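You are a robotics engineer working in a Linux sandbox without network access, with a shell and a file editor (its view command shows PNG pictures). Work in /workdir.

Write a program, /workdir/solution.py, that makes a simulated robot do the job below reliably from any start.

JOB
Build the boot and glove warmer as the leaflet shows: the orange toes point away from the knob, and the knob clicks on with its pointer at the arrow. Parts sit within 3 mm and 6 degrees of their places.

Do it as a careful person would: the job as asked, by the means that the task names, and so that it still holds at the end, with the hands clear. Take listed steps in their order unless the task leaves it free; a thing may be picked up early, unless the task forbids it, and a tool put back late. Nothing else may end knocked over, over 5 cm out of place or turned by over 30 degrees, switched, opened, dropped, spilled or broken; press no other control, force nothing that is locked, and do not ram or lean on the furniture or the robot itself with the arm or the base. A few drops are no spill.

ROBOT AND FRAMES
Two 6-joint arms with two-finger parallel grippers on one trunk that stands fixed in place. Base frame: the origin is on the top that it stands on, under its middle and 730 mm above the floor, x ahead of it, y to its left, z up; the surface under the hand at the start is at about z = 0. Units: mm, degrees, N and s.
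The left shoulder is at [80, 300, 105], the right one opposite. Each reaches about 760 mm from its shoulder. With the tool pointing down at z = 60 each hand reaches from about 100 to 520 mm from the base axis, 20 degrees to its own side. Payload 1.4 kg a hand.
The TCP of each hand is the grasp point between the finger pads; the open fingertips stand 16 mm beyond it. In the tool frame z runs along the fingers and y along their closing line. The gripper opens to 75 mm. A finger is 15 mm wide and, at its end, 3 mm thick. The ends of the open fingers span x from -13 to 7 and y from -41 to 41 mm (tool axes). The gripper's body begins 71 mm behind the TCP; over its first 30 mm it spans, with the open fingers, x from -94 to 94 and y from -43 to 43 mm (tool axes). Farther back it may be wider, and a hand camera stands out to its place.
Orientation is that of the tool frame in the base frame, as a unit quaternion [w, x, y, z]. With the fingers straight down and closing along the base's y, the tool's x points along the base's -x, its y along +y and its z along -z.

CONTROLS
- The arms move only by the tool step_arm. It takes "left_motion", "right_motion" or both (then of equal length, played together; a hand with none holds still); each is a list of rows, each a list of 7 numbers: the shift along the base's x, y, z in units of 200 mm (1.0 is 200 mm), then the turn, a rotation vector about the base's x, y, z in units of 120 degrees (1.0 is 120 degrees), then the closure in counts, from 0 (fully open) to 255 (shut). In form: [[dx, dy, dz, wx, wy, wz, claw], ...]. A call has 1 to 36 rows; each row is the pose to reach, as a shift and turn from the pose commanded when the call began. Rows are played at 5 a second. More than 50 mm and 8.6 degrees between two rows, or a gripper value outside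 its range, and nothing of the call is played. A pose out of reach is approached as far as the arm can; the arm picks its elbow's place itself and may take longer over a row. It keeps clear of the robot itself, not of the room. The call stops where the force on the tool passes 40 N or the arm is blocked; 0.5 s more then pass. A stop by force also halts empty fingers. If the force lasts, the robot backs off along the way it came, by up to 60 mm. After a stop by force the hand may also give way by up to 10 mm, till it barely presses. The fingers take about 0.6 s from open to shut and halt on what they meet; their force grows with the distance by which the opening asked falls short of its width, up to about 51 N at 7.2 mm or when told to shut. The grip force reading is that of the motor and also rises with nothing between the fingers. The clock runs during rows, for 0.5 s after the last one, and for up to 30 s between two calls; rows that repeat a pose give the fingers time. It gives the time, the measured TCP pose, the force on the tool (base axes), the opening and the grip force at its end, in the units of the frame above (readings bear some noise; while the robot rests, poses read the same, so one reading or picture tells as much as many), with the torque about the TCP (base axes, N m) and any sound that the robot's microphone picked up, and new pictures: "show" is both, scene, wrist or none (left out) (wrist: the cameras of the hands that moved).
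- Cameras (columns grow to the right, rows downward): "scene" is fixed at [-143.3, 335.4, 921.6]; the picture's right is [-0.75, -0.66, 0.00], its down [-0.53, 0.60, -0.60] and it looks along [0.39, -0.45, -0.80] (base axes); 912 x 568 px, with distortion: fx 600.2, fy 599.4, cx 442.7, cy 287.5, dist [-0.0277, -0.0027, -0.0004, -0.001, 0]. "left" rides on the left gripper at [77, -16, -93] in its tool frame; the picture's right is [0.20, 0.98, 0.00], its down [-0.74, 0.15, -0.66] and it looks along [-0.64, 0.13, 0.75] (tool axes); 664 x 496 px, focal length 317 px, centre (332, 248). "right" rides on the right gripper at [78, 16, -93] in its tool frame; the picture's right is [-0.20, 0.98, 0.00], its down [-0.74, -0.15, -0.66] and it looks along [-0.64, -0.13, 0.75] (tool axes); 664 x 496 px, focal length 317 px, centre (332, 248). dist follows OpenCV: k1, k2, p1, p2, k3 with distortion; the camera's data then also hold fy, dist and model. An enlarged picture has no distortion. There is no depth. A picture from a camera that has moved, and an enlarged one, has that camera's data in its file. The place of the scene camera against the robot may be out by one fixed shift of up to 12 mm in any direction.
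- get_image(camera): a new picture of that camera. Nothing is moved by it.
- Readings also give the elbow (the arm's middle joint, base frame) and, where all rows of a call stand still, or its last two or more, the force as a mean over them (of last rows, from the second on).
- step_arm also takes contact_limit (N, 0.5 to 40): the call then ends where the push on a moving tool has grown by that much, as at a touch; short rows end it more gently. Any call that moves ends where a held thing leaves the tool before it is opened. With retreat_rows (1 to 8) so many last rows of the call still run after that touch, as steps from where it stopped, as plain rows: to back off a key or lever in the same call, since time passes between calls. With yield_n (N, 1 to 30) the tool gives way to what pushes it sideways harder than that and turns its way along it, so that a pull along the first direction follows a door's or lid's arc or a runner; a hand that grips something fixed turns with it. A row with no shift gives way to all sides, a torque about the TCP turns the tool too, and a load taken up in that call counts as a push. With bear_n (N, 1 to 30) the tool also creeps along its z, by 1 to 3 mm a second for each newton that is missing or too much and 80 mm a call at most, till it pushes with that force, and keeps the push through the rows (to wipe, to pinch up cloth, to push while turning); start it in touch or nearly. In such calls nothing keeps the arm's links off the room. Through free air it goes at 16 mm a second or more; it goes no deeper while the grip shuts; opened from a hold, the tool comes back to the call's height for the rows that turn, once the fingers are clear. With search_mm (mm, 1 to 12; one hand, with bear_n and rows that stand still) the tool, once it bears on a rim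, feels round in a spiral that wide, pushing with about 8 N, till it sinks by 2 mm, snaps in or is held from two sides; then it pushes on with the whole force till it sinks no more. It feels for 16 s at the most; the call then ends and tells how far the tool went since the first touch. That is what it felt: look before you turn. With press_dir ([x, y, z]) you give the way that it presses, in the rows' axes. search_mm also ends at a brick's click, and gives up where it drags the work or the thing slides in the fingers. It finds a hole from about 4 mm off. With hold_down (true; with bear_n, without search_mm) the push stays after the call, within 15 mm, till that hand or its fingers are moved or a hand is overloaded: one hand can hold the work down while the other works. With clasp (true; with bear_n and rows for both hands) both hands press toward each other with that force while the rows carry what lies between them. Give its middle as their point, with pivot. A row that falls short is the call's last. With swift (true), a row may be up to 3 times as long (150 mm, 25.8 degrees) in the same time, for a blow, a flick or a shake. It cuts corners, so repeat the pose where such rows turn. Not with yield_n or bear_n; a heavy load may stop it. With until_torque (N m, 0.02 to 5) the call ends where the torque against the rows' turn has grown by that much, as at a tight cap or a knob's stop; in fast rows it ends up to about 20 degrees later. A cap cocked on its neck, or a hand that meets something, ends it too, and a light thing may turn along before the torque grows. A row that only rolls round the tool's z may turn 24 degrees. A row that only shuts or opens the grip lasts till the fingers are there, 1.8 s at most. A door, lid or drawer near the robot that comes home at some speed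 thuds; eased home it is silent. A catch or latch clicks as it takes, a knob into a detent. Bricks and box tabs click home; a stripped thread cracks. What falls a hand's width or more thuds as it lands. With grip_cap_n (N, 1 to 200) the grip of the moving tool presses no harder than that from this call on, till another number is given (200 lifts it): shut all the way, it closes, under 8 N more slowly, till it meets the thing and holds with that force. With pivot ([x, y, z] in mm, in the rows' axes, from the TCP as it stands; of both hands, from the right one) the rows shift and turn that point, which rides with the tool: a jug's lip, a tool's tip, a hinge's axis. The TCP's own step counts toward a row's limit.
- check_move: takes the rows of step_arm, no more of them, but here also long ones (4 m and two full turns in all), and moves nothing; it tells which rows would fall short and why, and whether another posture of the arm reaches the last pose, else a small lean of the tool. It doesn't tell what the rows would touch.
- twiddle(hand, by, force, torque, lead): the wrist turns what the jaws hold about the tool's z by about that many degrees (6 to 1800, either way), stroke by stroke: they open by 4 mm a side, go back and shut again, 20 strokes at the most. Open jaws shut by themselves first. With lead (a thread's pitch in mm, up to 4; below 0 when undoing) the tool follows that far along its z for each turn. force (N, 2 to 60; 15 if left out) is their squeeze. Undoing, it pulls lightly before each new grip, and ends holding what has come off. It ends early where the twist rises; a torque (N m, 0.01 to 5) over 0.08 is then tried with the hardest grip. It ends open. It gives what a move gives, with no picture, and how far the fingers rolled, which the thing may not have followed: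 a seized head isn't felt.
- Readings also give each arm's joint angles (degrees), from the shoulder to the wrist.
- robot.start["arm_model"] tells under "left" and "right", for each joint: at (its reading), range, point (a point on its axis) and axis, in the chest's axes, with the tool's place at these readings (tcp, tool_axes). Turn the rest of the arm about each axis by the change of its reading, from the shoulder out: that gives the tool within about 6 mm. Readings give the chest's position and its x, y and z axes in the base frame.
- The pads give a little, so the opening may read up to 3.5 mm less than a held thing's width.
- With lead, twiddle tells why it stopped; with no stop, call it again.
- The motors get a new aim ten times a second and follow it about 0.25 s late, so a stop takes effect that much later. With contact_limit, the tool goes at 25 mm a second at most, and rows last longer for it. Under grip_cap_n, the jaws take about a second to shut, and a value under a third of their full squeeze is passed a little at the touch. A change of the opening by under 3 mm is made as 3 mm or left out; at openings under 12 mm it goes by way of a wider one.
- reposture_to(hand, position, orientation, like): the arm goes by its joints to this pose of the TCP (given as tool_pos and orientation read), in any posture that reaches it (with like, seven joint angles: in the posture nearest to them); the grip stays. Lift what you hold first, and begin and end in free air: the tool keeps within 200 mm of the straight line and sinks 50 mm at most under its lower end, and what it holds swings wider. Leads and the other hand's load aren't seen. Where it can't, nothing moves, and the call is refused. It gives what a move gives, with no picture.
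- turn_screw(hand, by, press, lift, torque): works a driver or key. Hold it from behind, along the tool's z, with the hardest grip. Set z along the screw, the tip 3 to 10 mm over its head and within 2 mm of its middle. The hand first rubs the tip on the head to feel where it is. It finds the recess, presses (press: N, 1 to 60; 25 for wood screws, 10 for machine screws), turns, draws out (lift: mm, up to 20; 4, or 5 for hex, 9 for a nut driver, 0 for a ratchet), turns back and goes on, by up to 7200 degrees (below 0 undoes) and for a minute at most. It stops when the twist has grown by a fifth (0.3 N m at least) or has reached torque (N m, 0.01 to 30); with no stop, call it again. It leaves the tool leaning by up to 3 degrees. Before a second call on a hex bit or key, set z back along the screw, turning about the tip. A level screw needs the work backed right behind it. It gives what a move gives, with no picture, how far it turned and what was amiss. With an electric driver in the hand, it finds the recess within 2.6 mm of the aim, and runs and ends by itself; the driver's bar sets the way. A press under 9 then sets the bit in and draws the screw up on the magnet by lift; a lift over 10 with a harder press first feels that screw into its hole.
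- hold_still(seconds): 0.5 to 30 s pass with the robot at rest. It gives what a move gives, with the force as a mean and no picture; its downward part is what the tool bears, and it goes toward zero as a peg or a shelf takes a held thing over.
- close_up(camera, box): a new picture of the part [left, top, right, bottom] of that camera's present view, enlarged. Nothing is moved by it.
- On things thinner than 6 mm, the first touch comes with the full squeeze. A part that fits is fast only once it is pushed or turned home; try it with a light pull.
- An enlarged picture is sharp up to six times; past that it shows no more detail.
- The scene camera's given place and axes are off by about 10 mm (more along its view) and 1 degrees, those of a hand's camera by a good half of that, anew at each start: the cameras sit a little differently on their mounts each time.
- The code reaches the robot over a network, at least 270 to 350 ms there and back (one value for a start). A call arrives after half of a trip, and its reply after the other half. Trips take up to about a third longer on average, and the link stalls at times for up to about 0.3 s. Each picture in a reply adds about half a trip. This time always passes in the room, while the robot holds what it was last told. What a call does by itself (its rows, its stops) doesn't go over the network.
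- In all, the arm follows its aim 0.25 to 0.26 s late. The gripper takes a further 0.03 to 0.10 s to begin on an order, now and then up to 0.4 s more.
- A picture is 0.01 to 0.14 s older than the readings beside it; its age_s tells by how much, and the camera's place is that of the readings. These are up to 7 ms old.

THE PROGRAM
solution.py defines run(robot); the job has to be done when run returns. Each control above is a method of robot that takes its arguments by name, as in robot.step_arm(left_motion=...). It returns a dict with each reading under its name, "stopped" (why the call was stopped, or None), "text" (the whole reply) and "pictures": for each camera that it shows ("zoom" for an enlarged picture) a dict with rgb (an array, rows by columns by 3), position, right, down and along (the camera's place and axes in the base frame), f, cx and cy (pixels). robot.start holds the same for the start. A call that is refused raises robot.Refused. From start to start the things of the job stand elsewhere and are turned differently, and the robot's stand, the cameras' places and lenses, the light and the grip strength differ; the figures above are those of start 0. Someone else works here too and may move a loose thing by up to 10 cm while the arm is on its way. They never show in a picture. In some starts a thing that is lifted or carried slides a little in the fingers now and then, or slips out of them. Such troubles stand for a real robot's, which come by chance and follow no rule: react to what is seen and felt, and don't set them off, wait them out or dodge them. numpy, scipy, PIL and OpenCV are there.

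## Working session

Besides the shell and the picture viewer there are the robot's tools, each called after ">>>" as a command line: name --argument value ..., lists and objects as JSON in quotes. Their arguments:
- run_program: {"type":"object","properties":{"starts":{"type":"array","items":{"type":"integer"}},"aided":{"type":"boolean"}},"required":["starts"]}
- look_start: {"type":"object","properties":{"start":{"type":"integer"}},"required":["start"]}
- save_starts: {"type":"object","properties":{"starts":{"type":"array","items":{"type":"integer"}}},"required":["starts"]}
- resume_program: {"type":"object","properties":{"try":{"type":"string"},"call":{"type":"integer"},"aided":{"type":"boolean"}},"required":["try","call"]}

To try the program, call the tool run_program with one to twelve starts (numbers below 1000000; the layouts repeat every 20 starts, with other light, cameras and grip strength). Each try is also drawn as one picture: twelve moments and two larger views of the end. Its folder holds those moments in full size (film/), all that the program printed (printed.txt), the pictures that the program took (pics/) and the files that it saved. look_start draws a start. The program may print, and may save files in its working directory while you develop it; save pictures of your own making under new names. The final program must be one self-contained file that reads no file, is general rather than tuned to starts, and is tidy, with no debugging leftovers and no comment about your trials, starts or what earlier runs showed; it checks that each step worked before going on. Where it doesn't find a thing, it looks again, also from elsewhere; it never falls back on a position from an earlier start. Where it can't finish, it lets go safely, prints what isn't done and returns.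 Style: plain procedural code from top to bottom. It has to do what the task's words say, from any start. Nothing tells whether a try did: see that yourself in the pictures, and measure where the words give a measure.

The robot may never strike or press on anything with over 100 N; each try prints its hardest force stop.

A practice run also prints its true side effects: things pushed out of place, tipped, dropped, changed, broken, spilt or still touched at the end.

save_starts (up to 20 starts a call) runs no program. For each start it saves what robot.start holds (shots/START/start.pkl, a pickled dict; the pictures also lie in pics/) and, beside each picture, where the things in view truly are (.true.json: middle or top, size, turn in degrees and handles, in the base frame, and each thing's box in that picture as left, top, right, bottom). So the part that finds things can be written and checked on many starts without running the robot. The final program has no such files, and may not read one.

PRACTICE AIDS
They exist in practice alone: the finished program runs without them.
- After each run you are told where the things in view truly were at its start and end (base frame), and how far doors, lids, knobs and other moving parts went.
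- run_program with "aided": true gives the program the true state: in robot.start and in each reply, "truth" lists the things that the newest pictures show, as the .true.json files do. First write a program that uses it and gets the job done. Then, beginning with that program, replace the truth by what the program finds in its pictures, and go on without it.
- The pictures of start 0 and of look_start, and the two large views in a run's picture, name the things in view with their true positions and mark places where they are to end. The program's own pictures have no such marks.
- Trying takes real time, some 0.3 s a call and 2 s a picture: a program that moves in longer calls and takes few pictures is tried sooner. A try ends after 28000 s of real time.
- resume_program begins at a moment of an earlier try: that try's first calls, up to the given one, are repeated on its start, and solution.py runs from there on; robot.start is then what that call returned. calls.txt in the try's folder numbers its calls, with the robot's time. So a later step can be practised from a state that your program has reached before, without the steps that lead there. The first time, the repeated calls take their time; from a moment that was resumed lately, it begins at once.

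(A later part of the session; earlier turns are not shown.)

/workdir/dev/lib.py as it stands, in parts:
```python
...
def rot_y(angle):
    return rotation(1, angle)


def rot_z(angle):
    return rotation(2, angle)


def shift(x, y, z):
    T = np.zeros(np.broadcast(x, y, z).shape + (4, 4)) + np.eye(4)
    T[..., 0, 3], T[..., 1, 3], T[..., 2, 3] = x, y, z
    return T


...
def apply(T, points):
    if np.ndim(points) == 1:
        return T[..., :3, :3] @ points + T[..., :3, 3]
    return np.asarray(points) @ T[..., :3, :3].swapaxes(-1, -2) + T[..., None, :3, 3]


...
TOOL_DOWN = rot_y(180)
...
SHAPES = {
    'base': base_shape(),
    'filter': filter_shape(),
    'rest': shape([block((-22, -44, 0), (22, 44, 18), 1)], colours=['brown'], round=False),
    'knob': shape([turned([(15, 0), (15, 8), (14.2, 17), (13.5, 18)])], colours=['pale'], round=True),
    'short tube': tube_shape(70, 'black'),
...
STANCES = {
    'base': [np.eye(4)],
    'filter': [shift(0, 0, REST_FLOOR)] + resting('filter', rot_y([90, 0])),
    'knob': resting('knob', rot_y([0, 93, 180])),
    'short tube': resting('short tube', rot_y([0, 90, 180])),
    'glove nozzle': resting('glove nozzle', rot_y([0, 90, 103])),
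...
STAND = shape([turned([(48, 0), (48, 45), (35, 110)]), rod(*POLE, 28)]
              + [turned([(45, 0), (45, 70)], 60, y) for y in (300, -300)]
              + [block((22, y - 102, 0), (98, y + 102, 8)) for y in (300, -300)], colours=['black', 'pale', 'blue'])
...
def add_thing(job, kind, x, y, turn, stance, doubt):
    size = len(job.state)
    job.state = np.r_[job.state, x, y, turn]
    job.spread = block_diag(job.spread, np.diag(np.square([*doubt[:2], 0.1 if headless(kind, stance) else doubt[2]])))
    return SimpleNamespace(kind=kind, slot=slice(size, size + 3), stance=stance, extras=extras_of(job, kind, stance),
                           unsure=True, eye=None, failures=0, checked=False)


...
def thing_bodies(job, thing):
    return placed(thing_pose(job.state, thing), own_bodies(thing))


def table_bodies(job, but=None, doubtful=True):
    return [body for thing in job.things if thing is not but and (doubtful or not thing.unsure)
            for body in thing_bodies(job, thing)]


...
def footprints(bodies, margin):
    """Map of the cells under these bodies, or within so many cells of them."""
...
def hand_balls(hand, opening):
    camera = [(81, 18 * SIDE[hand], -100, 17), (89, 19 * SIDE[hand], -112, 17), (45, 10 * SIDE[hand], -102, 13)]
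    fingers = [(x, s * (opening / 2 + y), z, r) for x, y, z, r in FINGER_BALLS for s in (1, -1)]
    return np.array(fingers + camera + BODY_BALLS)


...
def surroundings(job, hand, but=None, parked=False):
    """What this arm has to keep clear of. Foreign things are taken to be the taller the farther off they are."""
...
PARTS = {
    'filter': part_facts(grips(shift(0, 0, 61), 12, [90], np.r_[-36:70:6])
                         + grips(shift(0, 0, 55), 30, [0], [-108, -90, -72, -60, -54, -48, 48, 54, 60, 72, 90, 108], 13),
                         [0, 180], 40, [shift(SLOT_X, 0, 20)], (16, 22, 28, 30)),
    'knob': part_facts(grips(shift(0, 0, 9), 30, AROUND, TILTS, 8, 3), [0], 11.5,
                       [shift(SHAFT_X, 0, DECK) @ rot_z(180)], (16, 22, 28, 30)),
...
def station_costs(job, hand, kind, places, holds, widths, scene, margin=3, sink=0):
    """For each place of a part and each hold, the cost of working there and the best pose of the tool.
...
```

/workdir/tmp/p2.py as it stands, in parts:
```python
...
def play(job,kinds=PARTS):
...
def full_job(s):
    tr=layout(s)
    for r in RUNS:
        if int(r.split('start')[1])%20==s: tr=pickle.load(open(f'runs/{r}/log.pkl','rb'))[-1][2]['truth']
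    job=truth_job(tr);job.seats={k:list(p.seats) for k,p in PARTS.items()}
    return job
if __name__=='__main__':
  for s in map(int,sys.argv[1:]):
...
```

```bash
cd /workdir && cat > tmp/p6.py <<'EOF'
# dropped-part Monte Carlo: p6.py kind n
import sys;sys.path.insert(0,'tmp')
from p2 import *
from multiprocessing import Pool
cv2.setNumThreads(1)
order=list(PARTS)
def setup(kind,seed,si):
    rng=np.random.default_rng(seed)
    while True:
        s=int(rng.integers(20));job=full_job(s)
        if job.base is None or not any(t.kind==kind for t in job.things): continue
        for k in order[:order.index(kind)]:
            job.base.extras+=[(SHAPES[k],x) for x in job.seats[k]];job.seats[k]=[]
            for t in [t for t in job.things if t.kind==k]:
                if t.extras: t.kind,t.stance,t.extras='rest',np.eye(4),[]
                else: job.things.remove(t)
        own=[t for t in job.things if t.kind==kind];th=own[0]
        for t in own[1:]:
            job.things.remove(t);job.base.extras.append((SHAPES[kind],job.seats[kind].pop(int(rng.integers(len(job.seats[kind]))))))
        a,b=job.state[th.slot][:2].copy(),job.state[job.base.slot][:2]
        if th.extras: th.kind,th.stance,th.extras='rest',np.eye(4),[]
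        else: job.things.remove(th)
        for t in job.things: t.checked=True
        for _ in range(50):
            p=a+(b-a)*rng.uniform(0,1)+rng.normal(size=2)*50
            t=add_thing(job,kind,*p,rng.uniform(0,360),STANCES[kind][si],(1,1,1));t.unsure=False;t.checked=True
            own=footprints(thing_bodies(job,t),0)
            if (own&footprints(table_bodies(job)+[(STAND,np.eye(4))],1)).any() or (own&~job.bare).any() or p[0]<-40: continue
            job.things.append(t);return s,job,t
def one(a):
    kind,seed,si=a;s,job,t=setup(kind,seed,si);x=job.state[t.slot].copy();t0=time.time()
    out=play(job,[kind]);return '%s st%d seed%d L%d %s base %s:%s %s %.0fs'%(kind,si,seed,s,x,job.state[job.base.slot][:2],out[:110],'FAIL' if job.seats[kind] else 'ok',time.time()-t0)
if __name__=='__main__':
    A=[(k,100*si+i,si) for k in sys.argv[2:] for si in range(1,len(STANCES[k])) for i in range(int(sys.argv[1]))]
    with Pool(2) as p:
        for r in p.imap(one,A): print(r,flush=True)
EOF
OMP_NUM_THREADS=1 timeout 570 python3 tmp/p6.py 5 'short tube' 'glove nozzle' 'long tube' 2>&1 | sed 's/  */ /g' | cut -c1-170
```

```text
short tube st1 seed100 L15 [468.5 270. 138.5] base [255. 200.]: sL-42 ok 3s
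short tube st1 seed101 L6 [131. 86.4 204.6] base [ 255. -200.]: sL96(5s)_> sL72 ok 5s
short tube st1 seed102 L3 [ 321.4 -538. 193.8] base [ 205. -350.]: sR-48(5s)> sR6 ok 5s
short tube st1 seed103 L11 [ 394.2 -122.7 20.1] base [ 205. -350.]: sR120(5s)_> sL-42(5s)> sR6 ok 9s
short tube st1 seed104 L14 [377.6 114.1 271.4] base [255. 100.]: sL108!(7s)_> sR72 ok 7s
short tube st2 seed200 L0 [175.8 53.4 198.4] base [ 255. -200.]: sR-120!(7s)_> sR-48(5s)> sR6 ok 11s
short tube st2 seed201 L5 [393.4 86. 344.8] base [255. 0.]: sR132(5s)_> sR72 ok 5s
short tube st2 seed202 L3 [ 321.6 -401.6 125.6] base [ 205. -350.]: sR132(5s)_> sR54 ok 5s
short tube st2 seed203 L6 [260.6 151.9 9.5] base [ 255. -200.]: sL132(5s)_> sL72 ok 5s
short tube st2 seed204 L14 [369.7 109.7 72.6] base [255. 100.]: sR132!(7s)_> sR72 ok 7s
glove nozzle st1 seed100 L15 [286. 374.9 350.5] base [255. 200.]: gL120!(9s)_> gR72 ok 9s
glove nozzle st1 seed101 L6 [389.6 39. 106. ] base [ 255. -200.]: gL-42!(5s) ok 5s
glove nozzle st1 seed102 L3 [ 215.6 -103.4 206.3] base [ 205. -350.]: gR-72!(8s)_> gL72 ok 8s
glove nozzle st1 seed103 L11 [184.7 -86.3 252.5] base [ 205. -350.]: gR-72(5s)_> gR66 ok 5s
glove nozzle st1 seed104 L14 [227.6 401.6 202.4] base [255. 100.]: gL-84(5s)_> gR72 ok 5s
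glove nozzle st2 seed200 L0 [170.8 8.9 202.2] base [ 255. -200.]: gL72 ok 0s
glove nozzle st2 seed201 L5 [129. 91.5 320. ] base [255. 0.]: gR-96(5s)_> gR72 ok 6s
glove nozzle st2 seed202 L3 [ 186.3 -134.5 76.5] base [ 205. -350.]: gR72 ok 0s
glove nozzle st2 seed203 L6 [409. 88.3 114.1] base [ 255. -200.]: gL-60 ok 3s
glove nozzle st2 seed204 L14 [132.5 426.4 349.5] base [255. 100.]: gL72 ok 0s
long tube st1 seed100 L15 [403.2 135.8 98.8] base [255. 200.]: lL-48 ok 3s
long tube st1 seed101 L6 [ 382.5 -119.9 106. ] base [ 255. -200.]: lR-96(4s)_> lL72 ok 4s
long tube st1 seed102 L3 [ 341.7 -278. 52.7] base [ 205. -350.]: lR108(4s)_> lL72 ok 4s
long tube st1 seed103 L11 [ 367.7 -302.2 308.7] base [ 205. -350.]: lR120(4s)_> lR72 ok 4s
long tube st1 seed104 L14 [300.2 -85.5 193.7] base [255. 100.]: lL72 FAIL 0s
long tube st2 seed200 L0 [198. 76. 14.8] base [ 255. -200.]: lL132(4s)_> lL72 ok 4s
long tube st2 seed201 L5 [270.7 215.4 320. ] base [255. 0.]: lL132(4s)_> lL72 ok 5s
long tube st2 seed202 L3 [ 339.7 -193.3 76.5] base [ 205. -350.]: lL-120(4s)_> lR72 ok 4s
long tube st2 seed203 L6 [401.8 -74.3 114.1] base [ 255. -200.]: lL-120(4s)_> lL72 ok 4s
long tube st2 seed204 L14 [368. 113.2 3.7] base [255. 100.]: lL132!(7s)_> lR72 FAIL 7s
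```

```bash
cd /workdir && OMP_NUM_THREADS=1 timeout 570 python3 tmp/p6.py 4 'boot nozzle' filter knob 2>&1 | sed 's/  */ /g' | cut -c1-170
```

```text
boot nozzle st1 seed100 L15 [275. 430.2 226.5] base [255. 200.]: bL96x(6s)_> bR-36x(6s)> bL42 ok 13s
boot nozzle st1 seed101 L6 [332.1 -29.3 106. ] base [ 255. -200.]: bR-72x(5s)_> bL-42(5s)> bR48 ok 11s
boot nozzle st1 seed102 L3 [ -26.1 -135.8 194.3] base [ 205. -350.]: bL-36x(4s)> bR48 ok 4s
boot nozzle st1 seed103 L11 [ 50.5 -150.7 252.5] base [ 205. -350.]: bL-36x(5s)> bR48 ok 5s
boot nozzle st2 seed200 L0 [136.3 11.1 14.8] base [ 255. -200.]: !!no hand can take a boot nozzle []!! FAIL 5s
boot nozzle st2 seed201 L5 [397.7 174.5 32.5] base [255. 0.]: !!no hand can take a boot nozzle []!! FAIL 8s
boot nozzle st2 seed202 L3 [ 149.2 -174.2 76.5] base [ 205. -350.]: !!no hand can take a boot nozzle []!! FAIL 6s
boot nozzle st2 seed203 L6 [350.2 18.3 114.1] base [ 255. -200.]: !!no hand can take a boot nozzle []!! FAIL 6s
boot nozzle st3 seed300 L0 [ 123.1 -110.5 326.2] base [ 255. -200.]: bR-36> bR48 ok 4s
boot nozzle st3 seed301 L4 [ 306.3 -160.9 318.4] base [255. 50.]: bR54 ok 0s
boot nozzle st3 seed302 L15 [112.2 513.7 273.2] base [255. 200.]: bL-24(6s)> bL42 ok 6s
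boot nozzle st3 seed303 L4 [ 305.4 -128.3 109. ] base [255. 50.]: bR72 ok 0s
boot nozzle st4 seed400 L15 [173. 589.3 354.3] base [255. 200.]: !!no hand can take a boot nozzle []!! FAIL 9s
boot nozzle st4 seed401 L13 [406.6 -34.2 171.8] base [ 255. -100.]: !!no hand can take a boot nozzle []!! FAIL 7s
boot nozzle st4 seed402 L14 [411.1 375.8 132.1] base [255. 100.]: !!no hand can take a boot nozzle []!! FAIL 8s
boot nozzle st4 seed403 L13 [ 426.3 -152.2 167.5] base [ 255. -100.]: !!no hand can take a boot nozzle []!! FAIL 7s
boot nozzle st5 seed500 L13 [401.5 -41.1 200.5] base [ 255. -100.]: !!no hand can take a boot nozzle []!! FAIL 7s
boot nozzle st5 seed501 L17 [354.4 275.8 103.6] base [255. 100.]: !!no hand can take a boot nozzle []!! FAIL 7s
boot nozzle st5 seed502 L4 [ 343. -128.7 179.3] base [255. 50.]: !!no hand can take a boot nozzle []!! FAIL 7s
boot nozzle st5 seed503 L5 [436.2 103.3 357.5] base [255. 0.]: !!no hand can take a boot nozzle []!! FAIL 8s
filter st1 seed100 L9 [329.9 107.7 54.9] base [ 255. -100.]: fL72 ok 1s
filter st1 seed101 L6 [ 95.2 -84.6 64.5] base [ 255. -200.]: fL-60> fL30 ok 1s
filter st1 seed102 L0 [361. -42.1 128.2] base [ 255. -200.]: fL-60> fL30 ok 1s
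filter st1 seed103 L3 [ 171.5 -155.7 175.6] base [ 205. -350.]: fL-60> fR6 ok 1s
filter st2 seed200 L0 [377.4 11.5 174.5] base [ 255. -200.]: fL36 ok 0s
filter st2 seed201 L5 [103.2 42.9 246.3] base [255. 0.]: fL48 ok 0s
filter st2 seed202 L3 [ 288.2 -206.7 76.5] base [ 205. -350.]: fL48> fR12 ok 1s
filter st2 seed203 L6 [235.4 -48.7 267.8] base [ 255. -200.]: fL48> fR24 ok 1s
knob st1 seed100 L15 [337. 31.2 359.2] base [255. 200.]: !!no hand can take a knob []!! FAIL 10s
knob st1 seed101 L6 [ 228.3 -494.8 140.5] base [ 255. -200.]: !!no hand can take a knob []!! FAIL 8s
knob st1 seed102 L3 [ 284.2 -536.1 246.6] base [ 205. -350.]: !!no hand can take a knob []!! FAIL 9s
knob st1 seed103 L11 [ 243.6 -629.5 308.7] base [ 205. -350.]: !!no hand can take a knob []!! FAIL 9s
knob st2 seed200 L0 [ 394.6 -512.5 15.9] base [ 255. -200.]: !!no hand can take a knob []!! FAIL 9s
knob st2 seed201 L5 [ 193.6 -174.4 246.3] base [255. 0.]: !!no hand can take a knob []!! FAIL 9s
knob st2 seed202 L3 [ 193. -547.6 108.2] base [ 205. -350.]: !!no hand can take a knob []!! FAIL 8s
knob st2 seed203 L6 [ 155.8 -349.5 321.7] base [ 255. -200.]: !!no hand can take a knob []!! FAIL 8s
```

```bash
cd /workdir && cat > tmp/p7.py <<'EOF'
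import sys;sys.path.insert(0,'tmp')
from p2 import *
B=hand_balls('right',60)
for t in range(-72,73,12):
    T=rot_y(-t)@TOOL_DOWN;P=apply(T,B[:,:3]);z=P[:,2]-B[:,3];print(t,'lowest %.0f'%z.min(),B[z.argmin()])
job=full_job(5);job.things=[job.base];part=PARTS['boot nozzle']
for si,st in enumerate(STANCES['boot nozzle']):
    places=np.array([shift(300,-300,0)@rot_z(a)@st for a in range(0,360,30)])
    c=station_costs(job,'right','boot nozzle',places,part.holds,part.widths,surroundings(job,'right',parked=True))[0].min(0)
    print(si,st[2],[(i,int(x)) for i,x in enumerate(c) if x<99])
EOF
OMP_NUM_THREADS=1 python3 tmp/p7.py | cut -c1-420
```

```text
-72 lowest -81 [-90. -22. -81.  20.]
-60 lowest -57 [-90. -22. -81.  20.]
-48 lowest -36 [-82.  46. -58.  14.]
-36 lowest -18 [-10.   32.    7.    6.5]
-24 lowest -17 [-10.   32.    7.    6.5]
-12 lowest -16 [ 3. 32. 11.  6.]
0 lowest -17 [ 3. 32. 11.  6.]
12 lowest -17 [ 3. 32. 11.  6.]
24 lowest -17 [ 3. 32. 11.  6.]
36 lowest -17 [ 3. 32. 11.  6.]
48 lowest -16 [ 3. 32. 11.  6.]
60 lowest -38 [  89.   19. -112.   17.]
72 lowest -67 [  89.   19. -112.   17.]
0 [0. 0. 1. 0.] [(12, 8), (13, 5), (14, 4), (15, 3), (16, 3), (17, 2), (18, 1), (19, 0), (20, 0), (21, 0), (22, 1), (23, 1), (24, 1), (25, 2), (26, 2), (27, 2), (28, 3), (52, 8), (53, 5), (54, 4), (55, 3), (56, 3), (57, 2), (58, 1), (59, 0), (60, 0), (61, 0), (62, 1), (63, 1), (64, 1), (65, 2), (66, 2), (67, 2), (68, 3), (91, 12), (92, 7), (93, 5), (94, 4), (95, 3), (96, 2), (97, 2), (98, 1), (99, 0), (100, 0), (101,
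1 [ 1.  0.  0. 21.] [(5, 11), (6, 8), (7, 6), (8, 5), (9, 5), (10, 6), (11, 6), (12, 7), (68, 16), (69, 11), (70, 10), (71, 8), (72, 6), (73, 5), (74, 5), (75, 5), (76, 6), (84, 5), (85, 4), (86, 2), (87, 0), (88, 0), (89, 0), (90, 1), (91, 1), (92, 2), (93, 2), (94, 4), (146, 8), (147, 6), (148, 5), (149, 4), (150, 3), (151, 2), (152, 0), (153, 0), (154, 0), (155, 0), (156, 1), (157, 2), (164, 12), (165, 9), (166, 6
2 [-0.  0. -1. 56.] [(0, 6), (1, 6), (2, 6), (3, 6), (4, 8), (37, 18), (38, 11), (39, 8), (40, 6), (41, 6), (42, 6), (43, 7), (44, 8), (77, 17), (78, 11), (79, 8)]
3 [-0.8  0.   0.6 17.8] [(20, 13), (21, 7), (22, 5), (23, 4), (24, 3), (25, 2), (26, 2), (27, 1), (28, 0), (29, 0), (30, 0), (31, 0), (32, 1), (33, 2), (34, 3), (47, 7), (48, 4), (49, 2), (50, 1), (51, 0), (52, 0), (53, 0), (54, 0), (55, 1), (56, 1), (57, 2), (58, 2), (59, 3), (60, 7), (102, 14), (103, 10), (104, 8), (105, 7), (106, 6), (107, 5), (108, 4), (109, 4), (110, 4), (111, 4), (112, 5), (113, 5), (128, 10), 
4 [ 0.   1.   0.  21.1] [(160, 6), (161, 6), (162, 6), (163, 7), (182, 12), (183, 9), (184, 6), (185, 6), (186, 6), (187, 7), (206, 12), (207, 9)]
5 [ 0.  -1.   0.  21.1] [(170, 12), (171, 9), (172, 6), (173, 6), (174, 6), (175, 7), (194, 12), (195, 9), (196, 6), (197, 6), (198, 6), (199, 7)]
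```

```bash
cd /workdir && wc -l src/*.py && cat build.sh
```

```text
  233 src/a_geom.py
  197 src/b_models.py
  361 src/c_vision.py
  320 src/d_detect.py
  308 src/e_motion.py
  389 src/f_task.py
  167 src/z_debug.py
 1975 total
#!/bin/bash
# ./build.sh            final program;   ./build.sh dbg [extra.py ...]   with tracing and overrides
cd /workdir
if [ "$1" = dbg ]; then shift; cat src/[a-f]_*.py src/z_debug.py "$@" > solution.py; else cat src/[a-f]_*.py > solution.py; fi
cat src/[a-f]_*.py > dev/lib.py
python3 -m py_compile solution.py
```

```bash
cd /workdir && cat src/f_task.py
```

```text
# ---------------------------------------------------------------- choosing how to hold a part
# A hold is the tool's pose in the part's frame. For each kind of part, in the leaflet's order: its holds with
# their widths and penalties, the turns that leave it the same, how deep it goes onto its seats, those seats
# in the base's frame, and the pushes that are tried to get it home.

def grips(frame, width, sides, tilts, back=0.0, rise=0.0, penalty=0.0):
    """Holds across the frame's y, from these sides and at these tilts, with the TCP so far short of its origin."""
    leaning = shift(0, 0, rise * np.cos(np.radians(tilts))) @ rot_y(-np.array(tilts))
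    holds = frame @ rot_z(np.array(sides))[:, None] @ leaning @ TOOL_DOWN @ shift(0, 0, -back)
    return [(hold, width, penalty) for hold in holds.reshape(-1, 4, 4)]


def part_facts(holds, turns, depth, seats, pushes=(10, 16)):
    holds, widths, penalties = map(np.array, zip(*holds))
    return SimpleNamespace(holds=holds, widths=widths, penalties=penalties, turns=rot_z(np.array(turns)),
                           depth=depth, seats=seats, pushes=pushes)


def seats_at(places, height):
    return [shift(x, y, height) for x, y in places]


AROUND, TILTS = np.arange(0, 360, 15), np.r_[-180:-48:12, -48:72:6, 72:180:12]
PARTS = {
    'filter': part_facts(grips(shift(0, 0, 61), 12, [90], np.r_[-36:70:6])
                         + grips(shift(0, 0, 55), 30, [0], [-108, -90, -72, -60, -54, -48, 48, 54, 60, 72, 90, 108], 13),
                         [0, 180], 40, [shift(SLOT_X, 0, 20)], (16, 22, 28, 30)),
    'knob': part_facts(grips(shift(0, 0, 9), 30, AROUND, TILTS, 8, 3), [0], 11.5,
                       [shift(SHAFT_X, 0, DECK) @ rot_z(180)], (16, 22, 28, 30)),
    'short tube': part_facts(grips(shift(0, 0, 50), 42, [0], TILTS), AROUND, 18, seats_at(FRONT_SEATS + REAR_SEATS, DECK)),
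    'glove nozzle': part_facts(grips(shift(0, 0, 20), 42, [0], TILTS), AROUND, 18, seats_at(FRONT_SEATS, DECK + 70)),
    'long tube': part_facts(grips(shift(0, 0, 72), 42, [0], TILTS), AROUND, 18, seats_at(REAR_SEATS, DECK + 70)),
    'boot nozzle': part_facts(grips(shift(0, 0, 36), 42, [0, 180], TILTS)
                              + grips(shift(25, 0, 42), 42, [0, 180], TILTS, penalty=8)
                              + grips(shift(0, 0, 28) @ rot_x(90), 56, [0, 180], np.r_[-180:180:15], -1),
                              [0], 18, seats_at(REAR_SEATS, DECK + 170)),
}
HOVER = 18


def opening_for(width, margin=3):
    return min(width + 10 + 4 * margin, 75)


def station_costs(job, hand, kind, places, holds, widths, scene, margin=3, sink=0):
    """For each place of a part and each hold, the cost of working there and the best pose of the tool.

    To push, the arm must be free to aim so many mm lower without meeting its own post.
    """
    part = PARTS[kind]
    tools = np.array(places)[:, None, None] @ part.turns[:, None] @ holds
    costs = np.full(tools.shape[:3], np.inf)
    for width in set(widths):
        chosen = (abs(tools[..., 2, 1]) < 0.14) & (tools[..., 2, 2] < -0.3) & (widths == width)
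        stops, balls = shift(0, 0, [[0], [part.depth + HOVER]]) @ tools[chosen], hand_balls(hand, opening_for(width, margin))
        costs[chosen] = stop_costs(job, hand, stops, balls, scene, margin)
        if sink:
            empty = SimpleNamespace(bodies=[], fields=[], other_q=scene.other_q)
            costs[chosen] += np.minimum(stop_costs(job, hand, shift(0, 0, -sink) @ stops[:1], balls, empty, 0) / 2, 12)
    costs += 0.02 * lean(tools @ TOOL_DOWN) + (25 if sink else 5) * np.maximum(tools[..., 2, 0], 0)
    return costs.min(1), np.take_along_axis(tools, costs.argmin(1)[:, None, :, None, None], 1)[:, 0]


def seat_costs(job, hand, kind, holds, widths, margin=3):
    seats, scene = thing_pose(job.state, job.base) @ np.array(job.seats[kind]), surroundings(job, hand, parked=True)
    return station_costs(job, hand, kind, seats, holds, widths, scene, margin, 0.6 * PARTS[kind].pushes[-1])


def later_scene(job, hand, kind, but=None):
    """The surroundings as they will be once all parts up to this kind are fitted."""
    scene, kinds = surroundings(job, hand, but, parked=True), list(PARTS)
    scene.bodies += [(SHAPES[fitted], thing_pose(job.state, job.base) @ seat)
                     for fitted in kinds[:kinds.index(kind) + 1] for seat in job.seats[fitted]]
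    return scene


def hemmed_in(job, thing):
    """Whether no hand will get at this part when its turn comes, as the warmer grows beside it."""
    part, place = PARTS[thing.kind], thing_pose(job.state, thing)
    return all(station_costs(job, hand, thing.kind, [place], part.holds, part.widths,
                             later_scene(job, hand, thing.kind, thing))[0].min() == np.inf for hand in SIDE)


def free_places(job, kind, lying):
    """A choice of poses in which a part could be stood, or also laid, on the table."""
    form, scene, places = SHAPES[kind], surroundings(job, 'left', parked=True), []
    scene.bodies.append((STAND, np.eye(4)))
    for stance in [np.eye(4)] + (STANCES[kind][1:2] if lying else []):
        x, y = job.random.uniform((90, -480), (440, 480), (900, 2)).T
        reach = np.linalg.norm(apply(stance, form.points)[:, :2], axis=1).max()
        free = room_around(scene, np.c_[x, y, np.full(len(x), 10)], False) > reach + 22
        turn, roll = job.random.uniform(0, 360, (2, len(x)))
        poses = shift(x, y, 0) @ rot_z(turn) @ stance @ rot_z(roll * form.round)
        places += list(poses[free][:60 if headless(kind, stance) else 400])
    return np.array(places)


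def costs_to_go(job, kind, places):
    """What it costs to bring the part home, if need be by way of these places: from each hold, and from each place."""
    part, there, from_hold = PARTS[kind], {}, {}
    for hand in SIDE:
        there[hand] = station_costs(job, hand, kind, places, part.holds, part.widths, later_scene(job, hand, kind))[0]
        from_hold[hand] = seat_costs(job, hand, kind, part.holds, part.widths)[0].min(0)
    for _ in range(4):
        from_place = np.min([(there[hand] + from_hold[hand] + part.penalties).min(1) for hand in SIDE], axis=0) + 10
        from_hold = {hand: np.minimum(from_hold[hand], (there[hand] + from_place[:, None]).min(0)) for hand in SIDE}
    return from_hold, from_place


def choose_pick(job, things):
    """Among things of one kind: the thing, hand, hold, width and margin that lead to a seat most easily."""
    kind, options = things[0].kind, []
    part, fallen = PARTS[kind], any(thing.stance[2, 2] < 0.9 for thing in things)
    ahead = {hand: seat_costs(job, hand, kind, part.holds, part.widths)[0].min(0) for hand in SIDE}
    for margin, enough in ((3, 28), (3, np.inf), (0, np.inf)):
        for hand in SIDE:
            for thing in things:
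                place, scene = thing_pose(job.state, thing), surroundings(job, hand, thing, parked=True)
                costs, tools = station_costs(job, hand, kind, [place], part.holds, part.widths, scene, margin)
                costs = costs[0] + part.penalties + ahead[hand] + thing.failures * job.random.uniform(5, 7, len(part.holds))
                best = costs.argmin()
                options.append((costs[best], thing, hand, inverse(place) @ tools[0, best], part.widths[best], margin))
        cost, *choice = min(options, key=lambda option: option[0])
        if cost < enough:
            return choice
        ahead = costs_to_go(job, kind, free_places(job, kind, fallen))[0]
    for thing in things:
        forget(job, thing)
    raise Trouble(f'no hand can take a {kind}')


def choose_goal(job, due):
    """Where the held part goes: if its kind is due, the number of a seat and its pose there; else None and a place."""
    held = job.held
    hold = inverse(held.pose)[None], np.array([held.width])
    costs, tools = seat_costs(job, held.hand, held.kind, *hold, 0.5)
    if held.kind == due and costs.min() < 50 and held.failures < 2:
        return costs.argmin(), tools[costs.argmin(), 0] @ held.pose
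    places = free_places(job, held.kind, held.fallen)
    costs, tools = station_costs(job, held.hand, held.kind, places, *hold, surroundings(job, held.hand, parked=True), 0.5)
    costs = costs[:, 0] + np.minimum(costs_to_go(job, held.kind, places)[1], 400)
    if costs.min() == np.inf:
        raise Trouble(f'there is no place to put the {held.kind}')
    return None, tools[costs.argmin(), 0] @ held.pose


# ---------------------------------------------------------------- handling a part

def standoff(job, hand, kind, place, tool):
    """A height over a grip at which the fingers clear the part, or as near to that as the arm can."""
    least = PARTS[kind].depth + HOVER
    heights = np.linspace(least, max(least, apply(place, SHAPES[kind].points)[:, 2].max() - tool[2, 3] + 36), 8)
    within = joint_room(joints_for(job.state, hand, shift(0, 0, heights) @ tool)) > 2
    return heights[within].max(initial=least)


def draw_back(job, hand, kind, place, width):
    """Open the fingers and lift them clear of the part at this place."""
    job.held, job.opening[hand], job.gripping[hand] = None, opening_for(width), False
    stay(job, hand, 3)
    tool = hand_pose(job, hand)
    slide(job, hand, shift(0, 0, standoff(job, hand, kind, place, tool)) @ tool, 15)


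def pick(job, thing, hand, hold, width, margin):
    """Take a thing, unless it is no longer where it was or the fingers don't close on it as they should."""
    kind, planned = thing.kind, thing_pose(job.state, thing)
    height = standoff(job, hand, kind, planned, planned @ hold)
    thing.failures += 1
    job.opening[hand], job.gripping[hand] = opening_for(width, margin), False
    travel(job, hand, joints_for(job.state, hand, shift(0, 0, height) @ planned @ hold))
    for height in (height - 18, 0):
        seen = look(job, hand).seen
        if thing not in seen or max(gap(planned, thing_pose(job.state, thing))) > 12:
            thing.unsure |= thing not in seen
            return
        reach(job, hand, shift(0, 0, height) @ thing_pose(job.state, thing) @ hold, 1.5, 15)
    look(job, hand)
    place = thing_pose(job.state, thing)
    slip = to_twist(inverse(hand_pose(job, hand)) @ place @ hold) * (1, 0, 1, 0, 1, 0)
    job.gripping[hand] = True
    if not -4.5 < stay(job, hand, 5)[hand + '_grip_width'] - width < 2:
        draw_back(job, hand, kind, place, width)
        return
    job.held = SimpleNamespace(kind=kind, hand=hand, width=width, pose=from_twist(slip) @ inverse(hold),
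                               unslipped=inverse(hold), seen=False, fallen=thing.stance[2, 2] < 0.9, failures=0)
    job.opening[hand] = width
    if thing.extras:
        thing.kind, thing.stance, thing.extras, thing.unsure = 'rest', np.eye(4), [], False
    elif thing in job.things:
        job.things.remove(thing)
    slide(job, hand, shift(0, 0, PARTS[kind].depth + HOVER) @ hand_pose(job, hand), 12)
    look(job, hand)


def bring(job, goal, within, step=10):
    """Move the held part in a straight line to this pose."""
    reach(job, job.held.hand, goal @ inverse(job.held.pose), within, step, job.held.pose[:3, 3])


def carry(job, goal):
    travel(job, job.held.hand, joints_for(job.state, job.held.hand, goal @ inverse(job.held.pose)))
    look(job, job.held.hand)


def press(job, force, rows, **options):
    """Push the held part straight down."""
    stay(job, job.held.hand, rows, bear_n=force, press_dir=[0, 0, -1], **options)


def set_down(job, goal):
    """Put the held part on the table, to be taken again in another way."""
    held = job.held
    carry(job, shift(0, 0, PARTS[held.kind].depth + HOVER) @ goal)
    bring(job, shift(0, 0, 8) @ goal, 1.5)
    look(job, held.hand)
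    bring(job, shift(0, 0, 2) @ goal, 1.5, 4)
    press(job, 2, 6)
    place = held_pose(job)
    stance = np.eye(4) if goal[2, 2] > 0.9 else STANCES[held.kind][1]
    turn = heading(place) if goal[2, 2] > 0.9 else heading(place @ rot_y(-90)) + 180 * (stance[0, 2] < 0)
    x, y, _ = place[:3, 3] - apply(rot_z(turn), stance[:3, 3])
    thing = add_thing(job, held.kind, x, y, turn, stance, (3, 3, 3))
    thing.unsure = False
    job.things.append(thing)
    draw_back(job, held.hand, held.kind, place, held.width)
    look(job, held.hand)


def twisted(kind, error):
    return abs(heading(error)) if len(PARTS[kind].turns) <= 2 else 0


def push_home(job, seat):
    """Line the held part up over its seat, given in the base's frame, and push it on. Returns whether it is home."""
    held, part = job.held, PARTS[job.held.kind]

    def above(height):
        return thing_pose(job.state, job.base) @ shift(0, 0, height) @ seat

    def error():
        return inverse(above(0)) @ held_pose(job)

    def height():
        return error()[2, 3]

    planned = above(0)
    carry(job, above(part.depth + HOVER))
    for _ in range(4):
        if job.base.unsure or gap(planned, above(0))[0] > 12 or not held.seen:
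            return False
        bring(job, above(part.depth + 7), 1.2)
        look(job, held.hand)
        bring(job, above(part.depth + 3), 0.8, 3)
        job.heard = ''
        press(job, 8, 9)
        if height() > part.depth - 3:
            press(job, 12, 5, search_mm=3)
        for force in part.pushes:
            home = 'snap' in job.heard if held.kind == 'knob' else height() < (0 if held.kind == 'filter' else 1.5)
            if not home and -5 < height() < part.depth - 3:
                press(job, force, 8)
        press(job, 1, 10)
        measure_held(job, take_view(job, held.hand))
        if -5 < height() < 3 and (held.kind != 'knob' or 'snap' in job.heard):
            if twisted(held.kind, error()) > 2.5:
                slide(job, held.hand, held_pose(job) @ rot_z(-heading(error())) @ inverse(held.pose))
            return True
        slide(job, held.hand, shift(0, 0, part.depth + 10 - height()) @ hand_pose(job, held.hand), 6)
        look(job, held.hand)
    return False


def check_seat(job, kind, seat, view):
    """See that a part is on its seat, from this view or else from others. If it isn't, its seat is open again."""
    for _ in range(3):
        error = measure_seated(job, view, kind, seat) if view else None
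        if error is not None and error[2, 3] < 3 and lean(error) < 5 and twisted(kind, error) < 5:
            return
        view = look_at(job, apply(thing_pose(job.state, job.base) @ seat, SHAPES[kind].middle))
    job.base.extras = [body for body in job.base.extras if body[1] is not seat]
    job.done.remove(kind)
    job.seats[kind].append(seat)
    place = thing_pose(job.state, job.base) @ seat
    job.hints.append(place[:3, 3])
    if error is not None:
        place = place @ error
        job.things.append(add_thing(job, kind, *place[:2, 3], heading(place), shift(0, 0, place[2, 3]), (2, 2, 3)))
    raise Trouble(f'the {kind} is not on its seat')


# ---------------------------------------------------------------- the job

SURVEY = np.array([[-14.0, -43, 111, 82, 107, -88], [14, -25, 119, 40, 25, 106], [19, -21, 116, 66, 33, 101],
                   [-64, -8, 97, 55, 51, 99], [-89, -40, 113, 82, 67, 105], [-130, -29, 101, 81, 57, 112]])


def study_survey(job, views):
    """Calibrate on these views and find in them as many of the things as they show."""
    for hand in SIDE:
        own = [view for view in views if view.hand == hand]
        for view in own:
            calibrate_on_fingers(job, view)
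        job.charts[hand] = colour_chart(table_colour(job, own))
    for _ in range(2):
        job.bare[:] = False
        for view in views:
            study(job, view)


def survey(job):
    """Look over the whole table with both hands, from high above everything on it."""
    views = []
    for hand in SIDE:
        x, y, _ = tool_pose(hand, job.q[hand])[:3, 3]
        raised = shift(x, y, 200) @ rot_z(SIDE[hand] * job.q[hand][0]) @ rot_y(-22) @ TOOL_DOWN
        follow(job, hand, [solve_joints(hand, raised)])
        for q in SURVEY:
            follow(job, hand, [q])
            views.append(take_view(job, hand))
    study_survey(job, views)


def next_things(job, kind):
    """The parts to choose from: those of this kind, but first any that should be moved out of the warmer's way."""
    for thing in job.things:
        if thing.kind in PARTS and not thing.checked:
            thing.checked = True
            if hemmed_in(job, thing):
                return [thing]
    return [thing for thing in job.things if thing.kind == kind]


def advance(job, kind):
    """Take the next step with a part of this kind."""
    find_all(job)
    held = job.held
    if held is None:
        pick(job, *choose_pick(job, next_things(job, kind)))
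        return
    number, goal = choose_goal(job, kind)
    seat = inverse(thing_pose(job.state, job.base)) @ goal
    if number is None:
        set_down(job, goal)
    elif push_home(job, seat):
        del job.seats[kind][number]
        job.done.append(kind)
        job.base.extras.append((SHAPES[kind], seat))
        draw_back(job, held.hand, kind, goal, held.width)
        check_seat(job, kind, seat, look(job, held.hand))
    else:
        held.failures += 1


def install(job, kind):
    """Fill all the seats for one kind of part."""
    troubles = 0
    for _ in range(12 + 6 * len(job.seats[kind])):
        try:
            advance(job, kind)
        except Trouble as trouble:
            print(f'{kind}: {trouble}')
            troubles += 1
        if not job.seats[kind]:
            return
        if troubles > 8:
            break
    raise Failure(f'a {kind} could not be fitted')


def new_job(robot):
    job = SimpleNamespace(robot=robot, state=np.tile(ARM_MEAN, 2), spread=np.diag(np.tile(ARM_SPREAD, 2) ** 2),
                          things=[], base=None, held=None, done=[], charts={}, bare=np.zeros(MAP_CELLS, bool),
                          play={hand: np.zeros(6) for hand in SIDE}, opening=dict.fromkeys(SIDE, 75.0),
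                          gripping=dict.fromkeys(SIDE, False), seats={kind: list(part.seats) for kind, part in PARTS.items()},
                          refused={hand: np.zeros((0, 6)) for hand in SIDE}, hints=[], searched=np.zeros(MAP_CELLS), heard='',
                          random=np.random.default_rng(0))
    note_reply(job, robot.start)
    return job


def run(robot):
    job = new_job(robot)
    survey(job)
    for kind in PARTS:
        if job.seats[kind]:
            install(job, kind)
    for hand in SIDE:
        travel(job, hand, PARKED)
```

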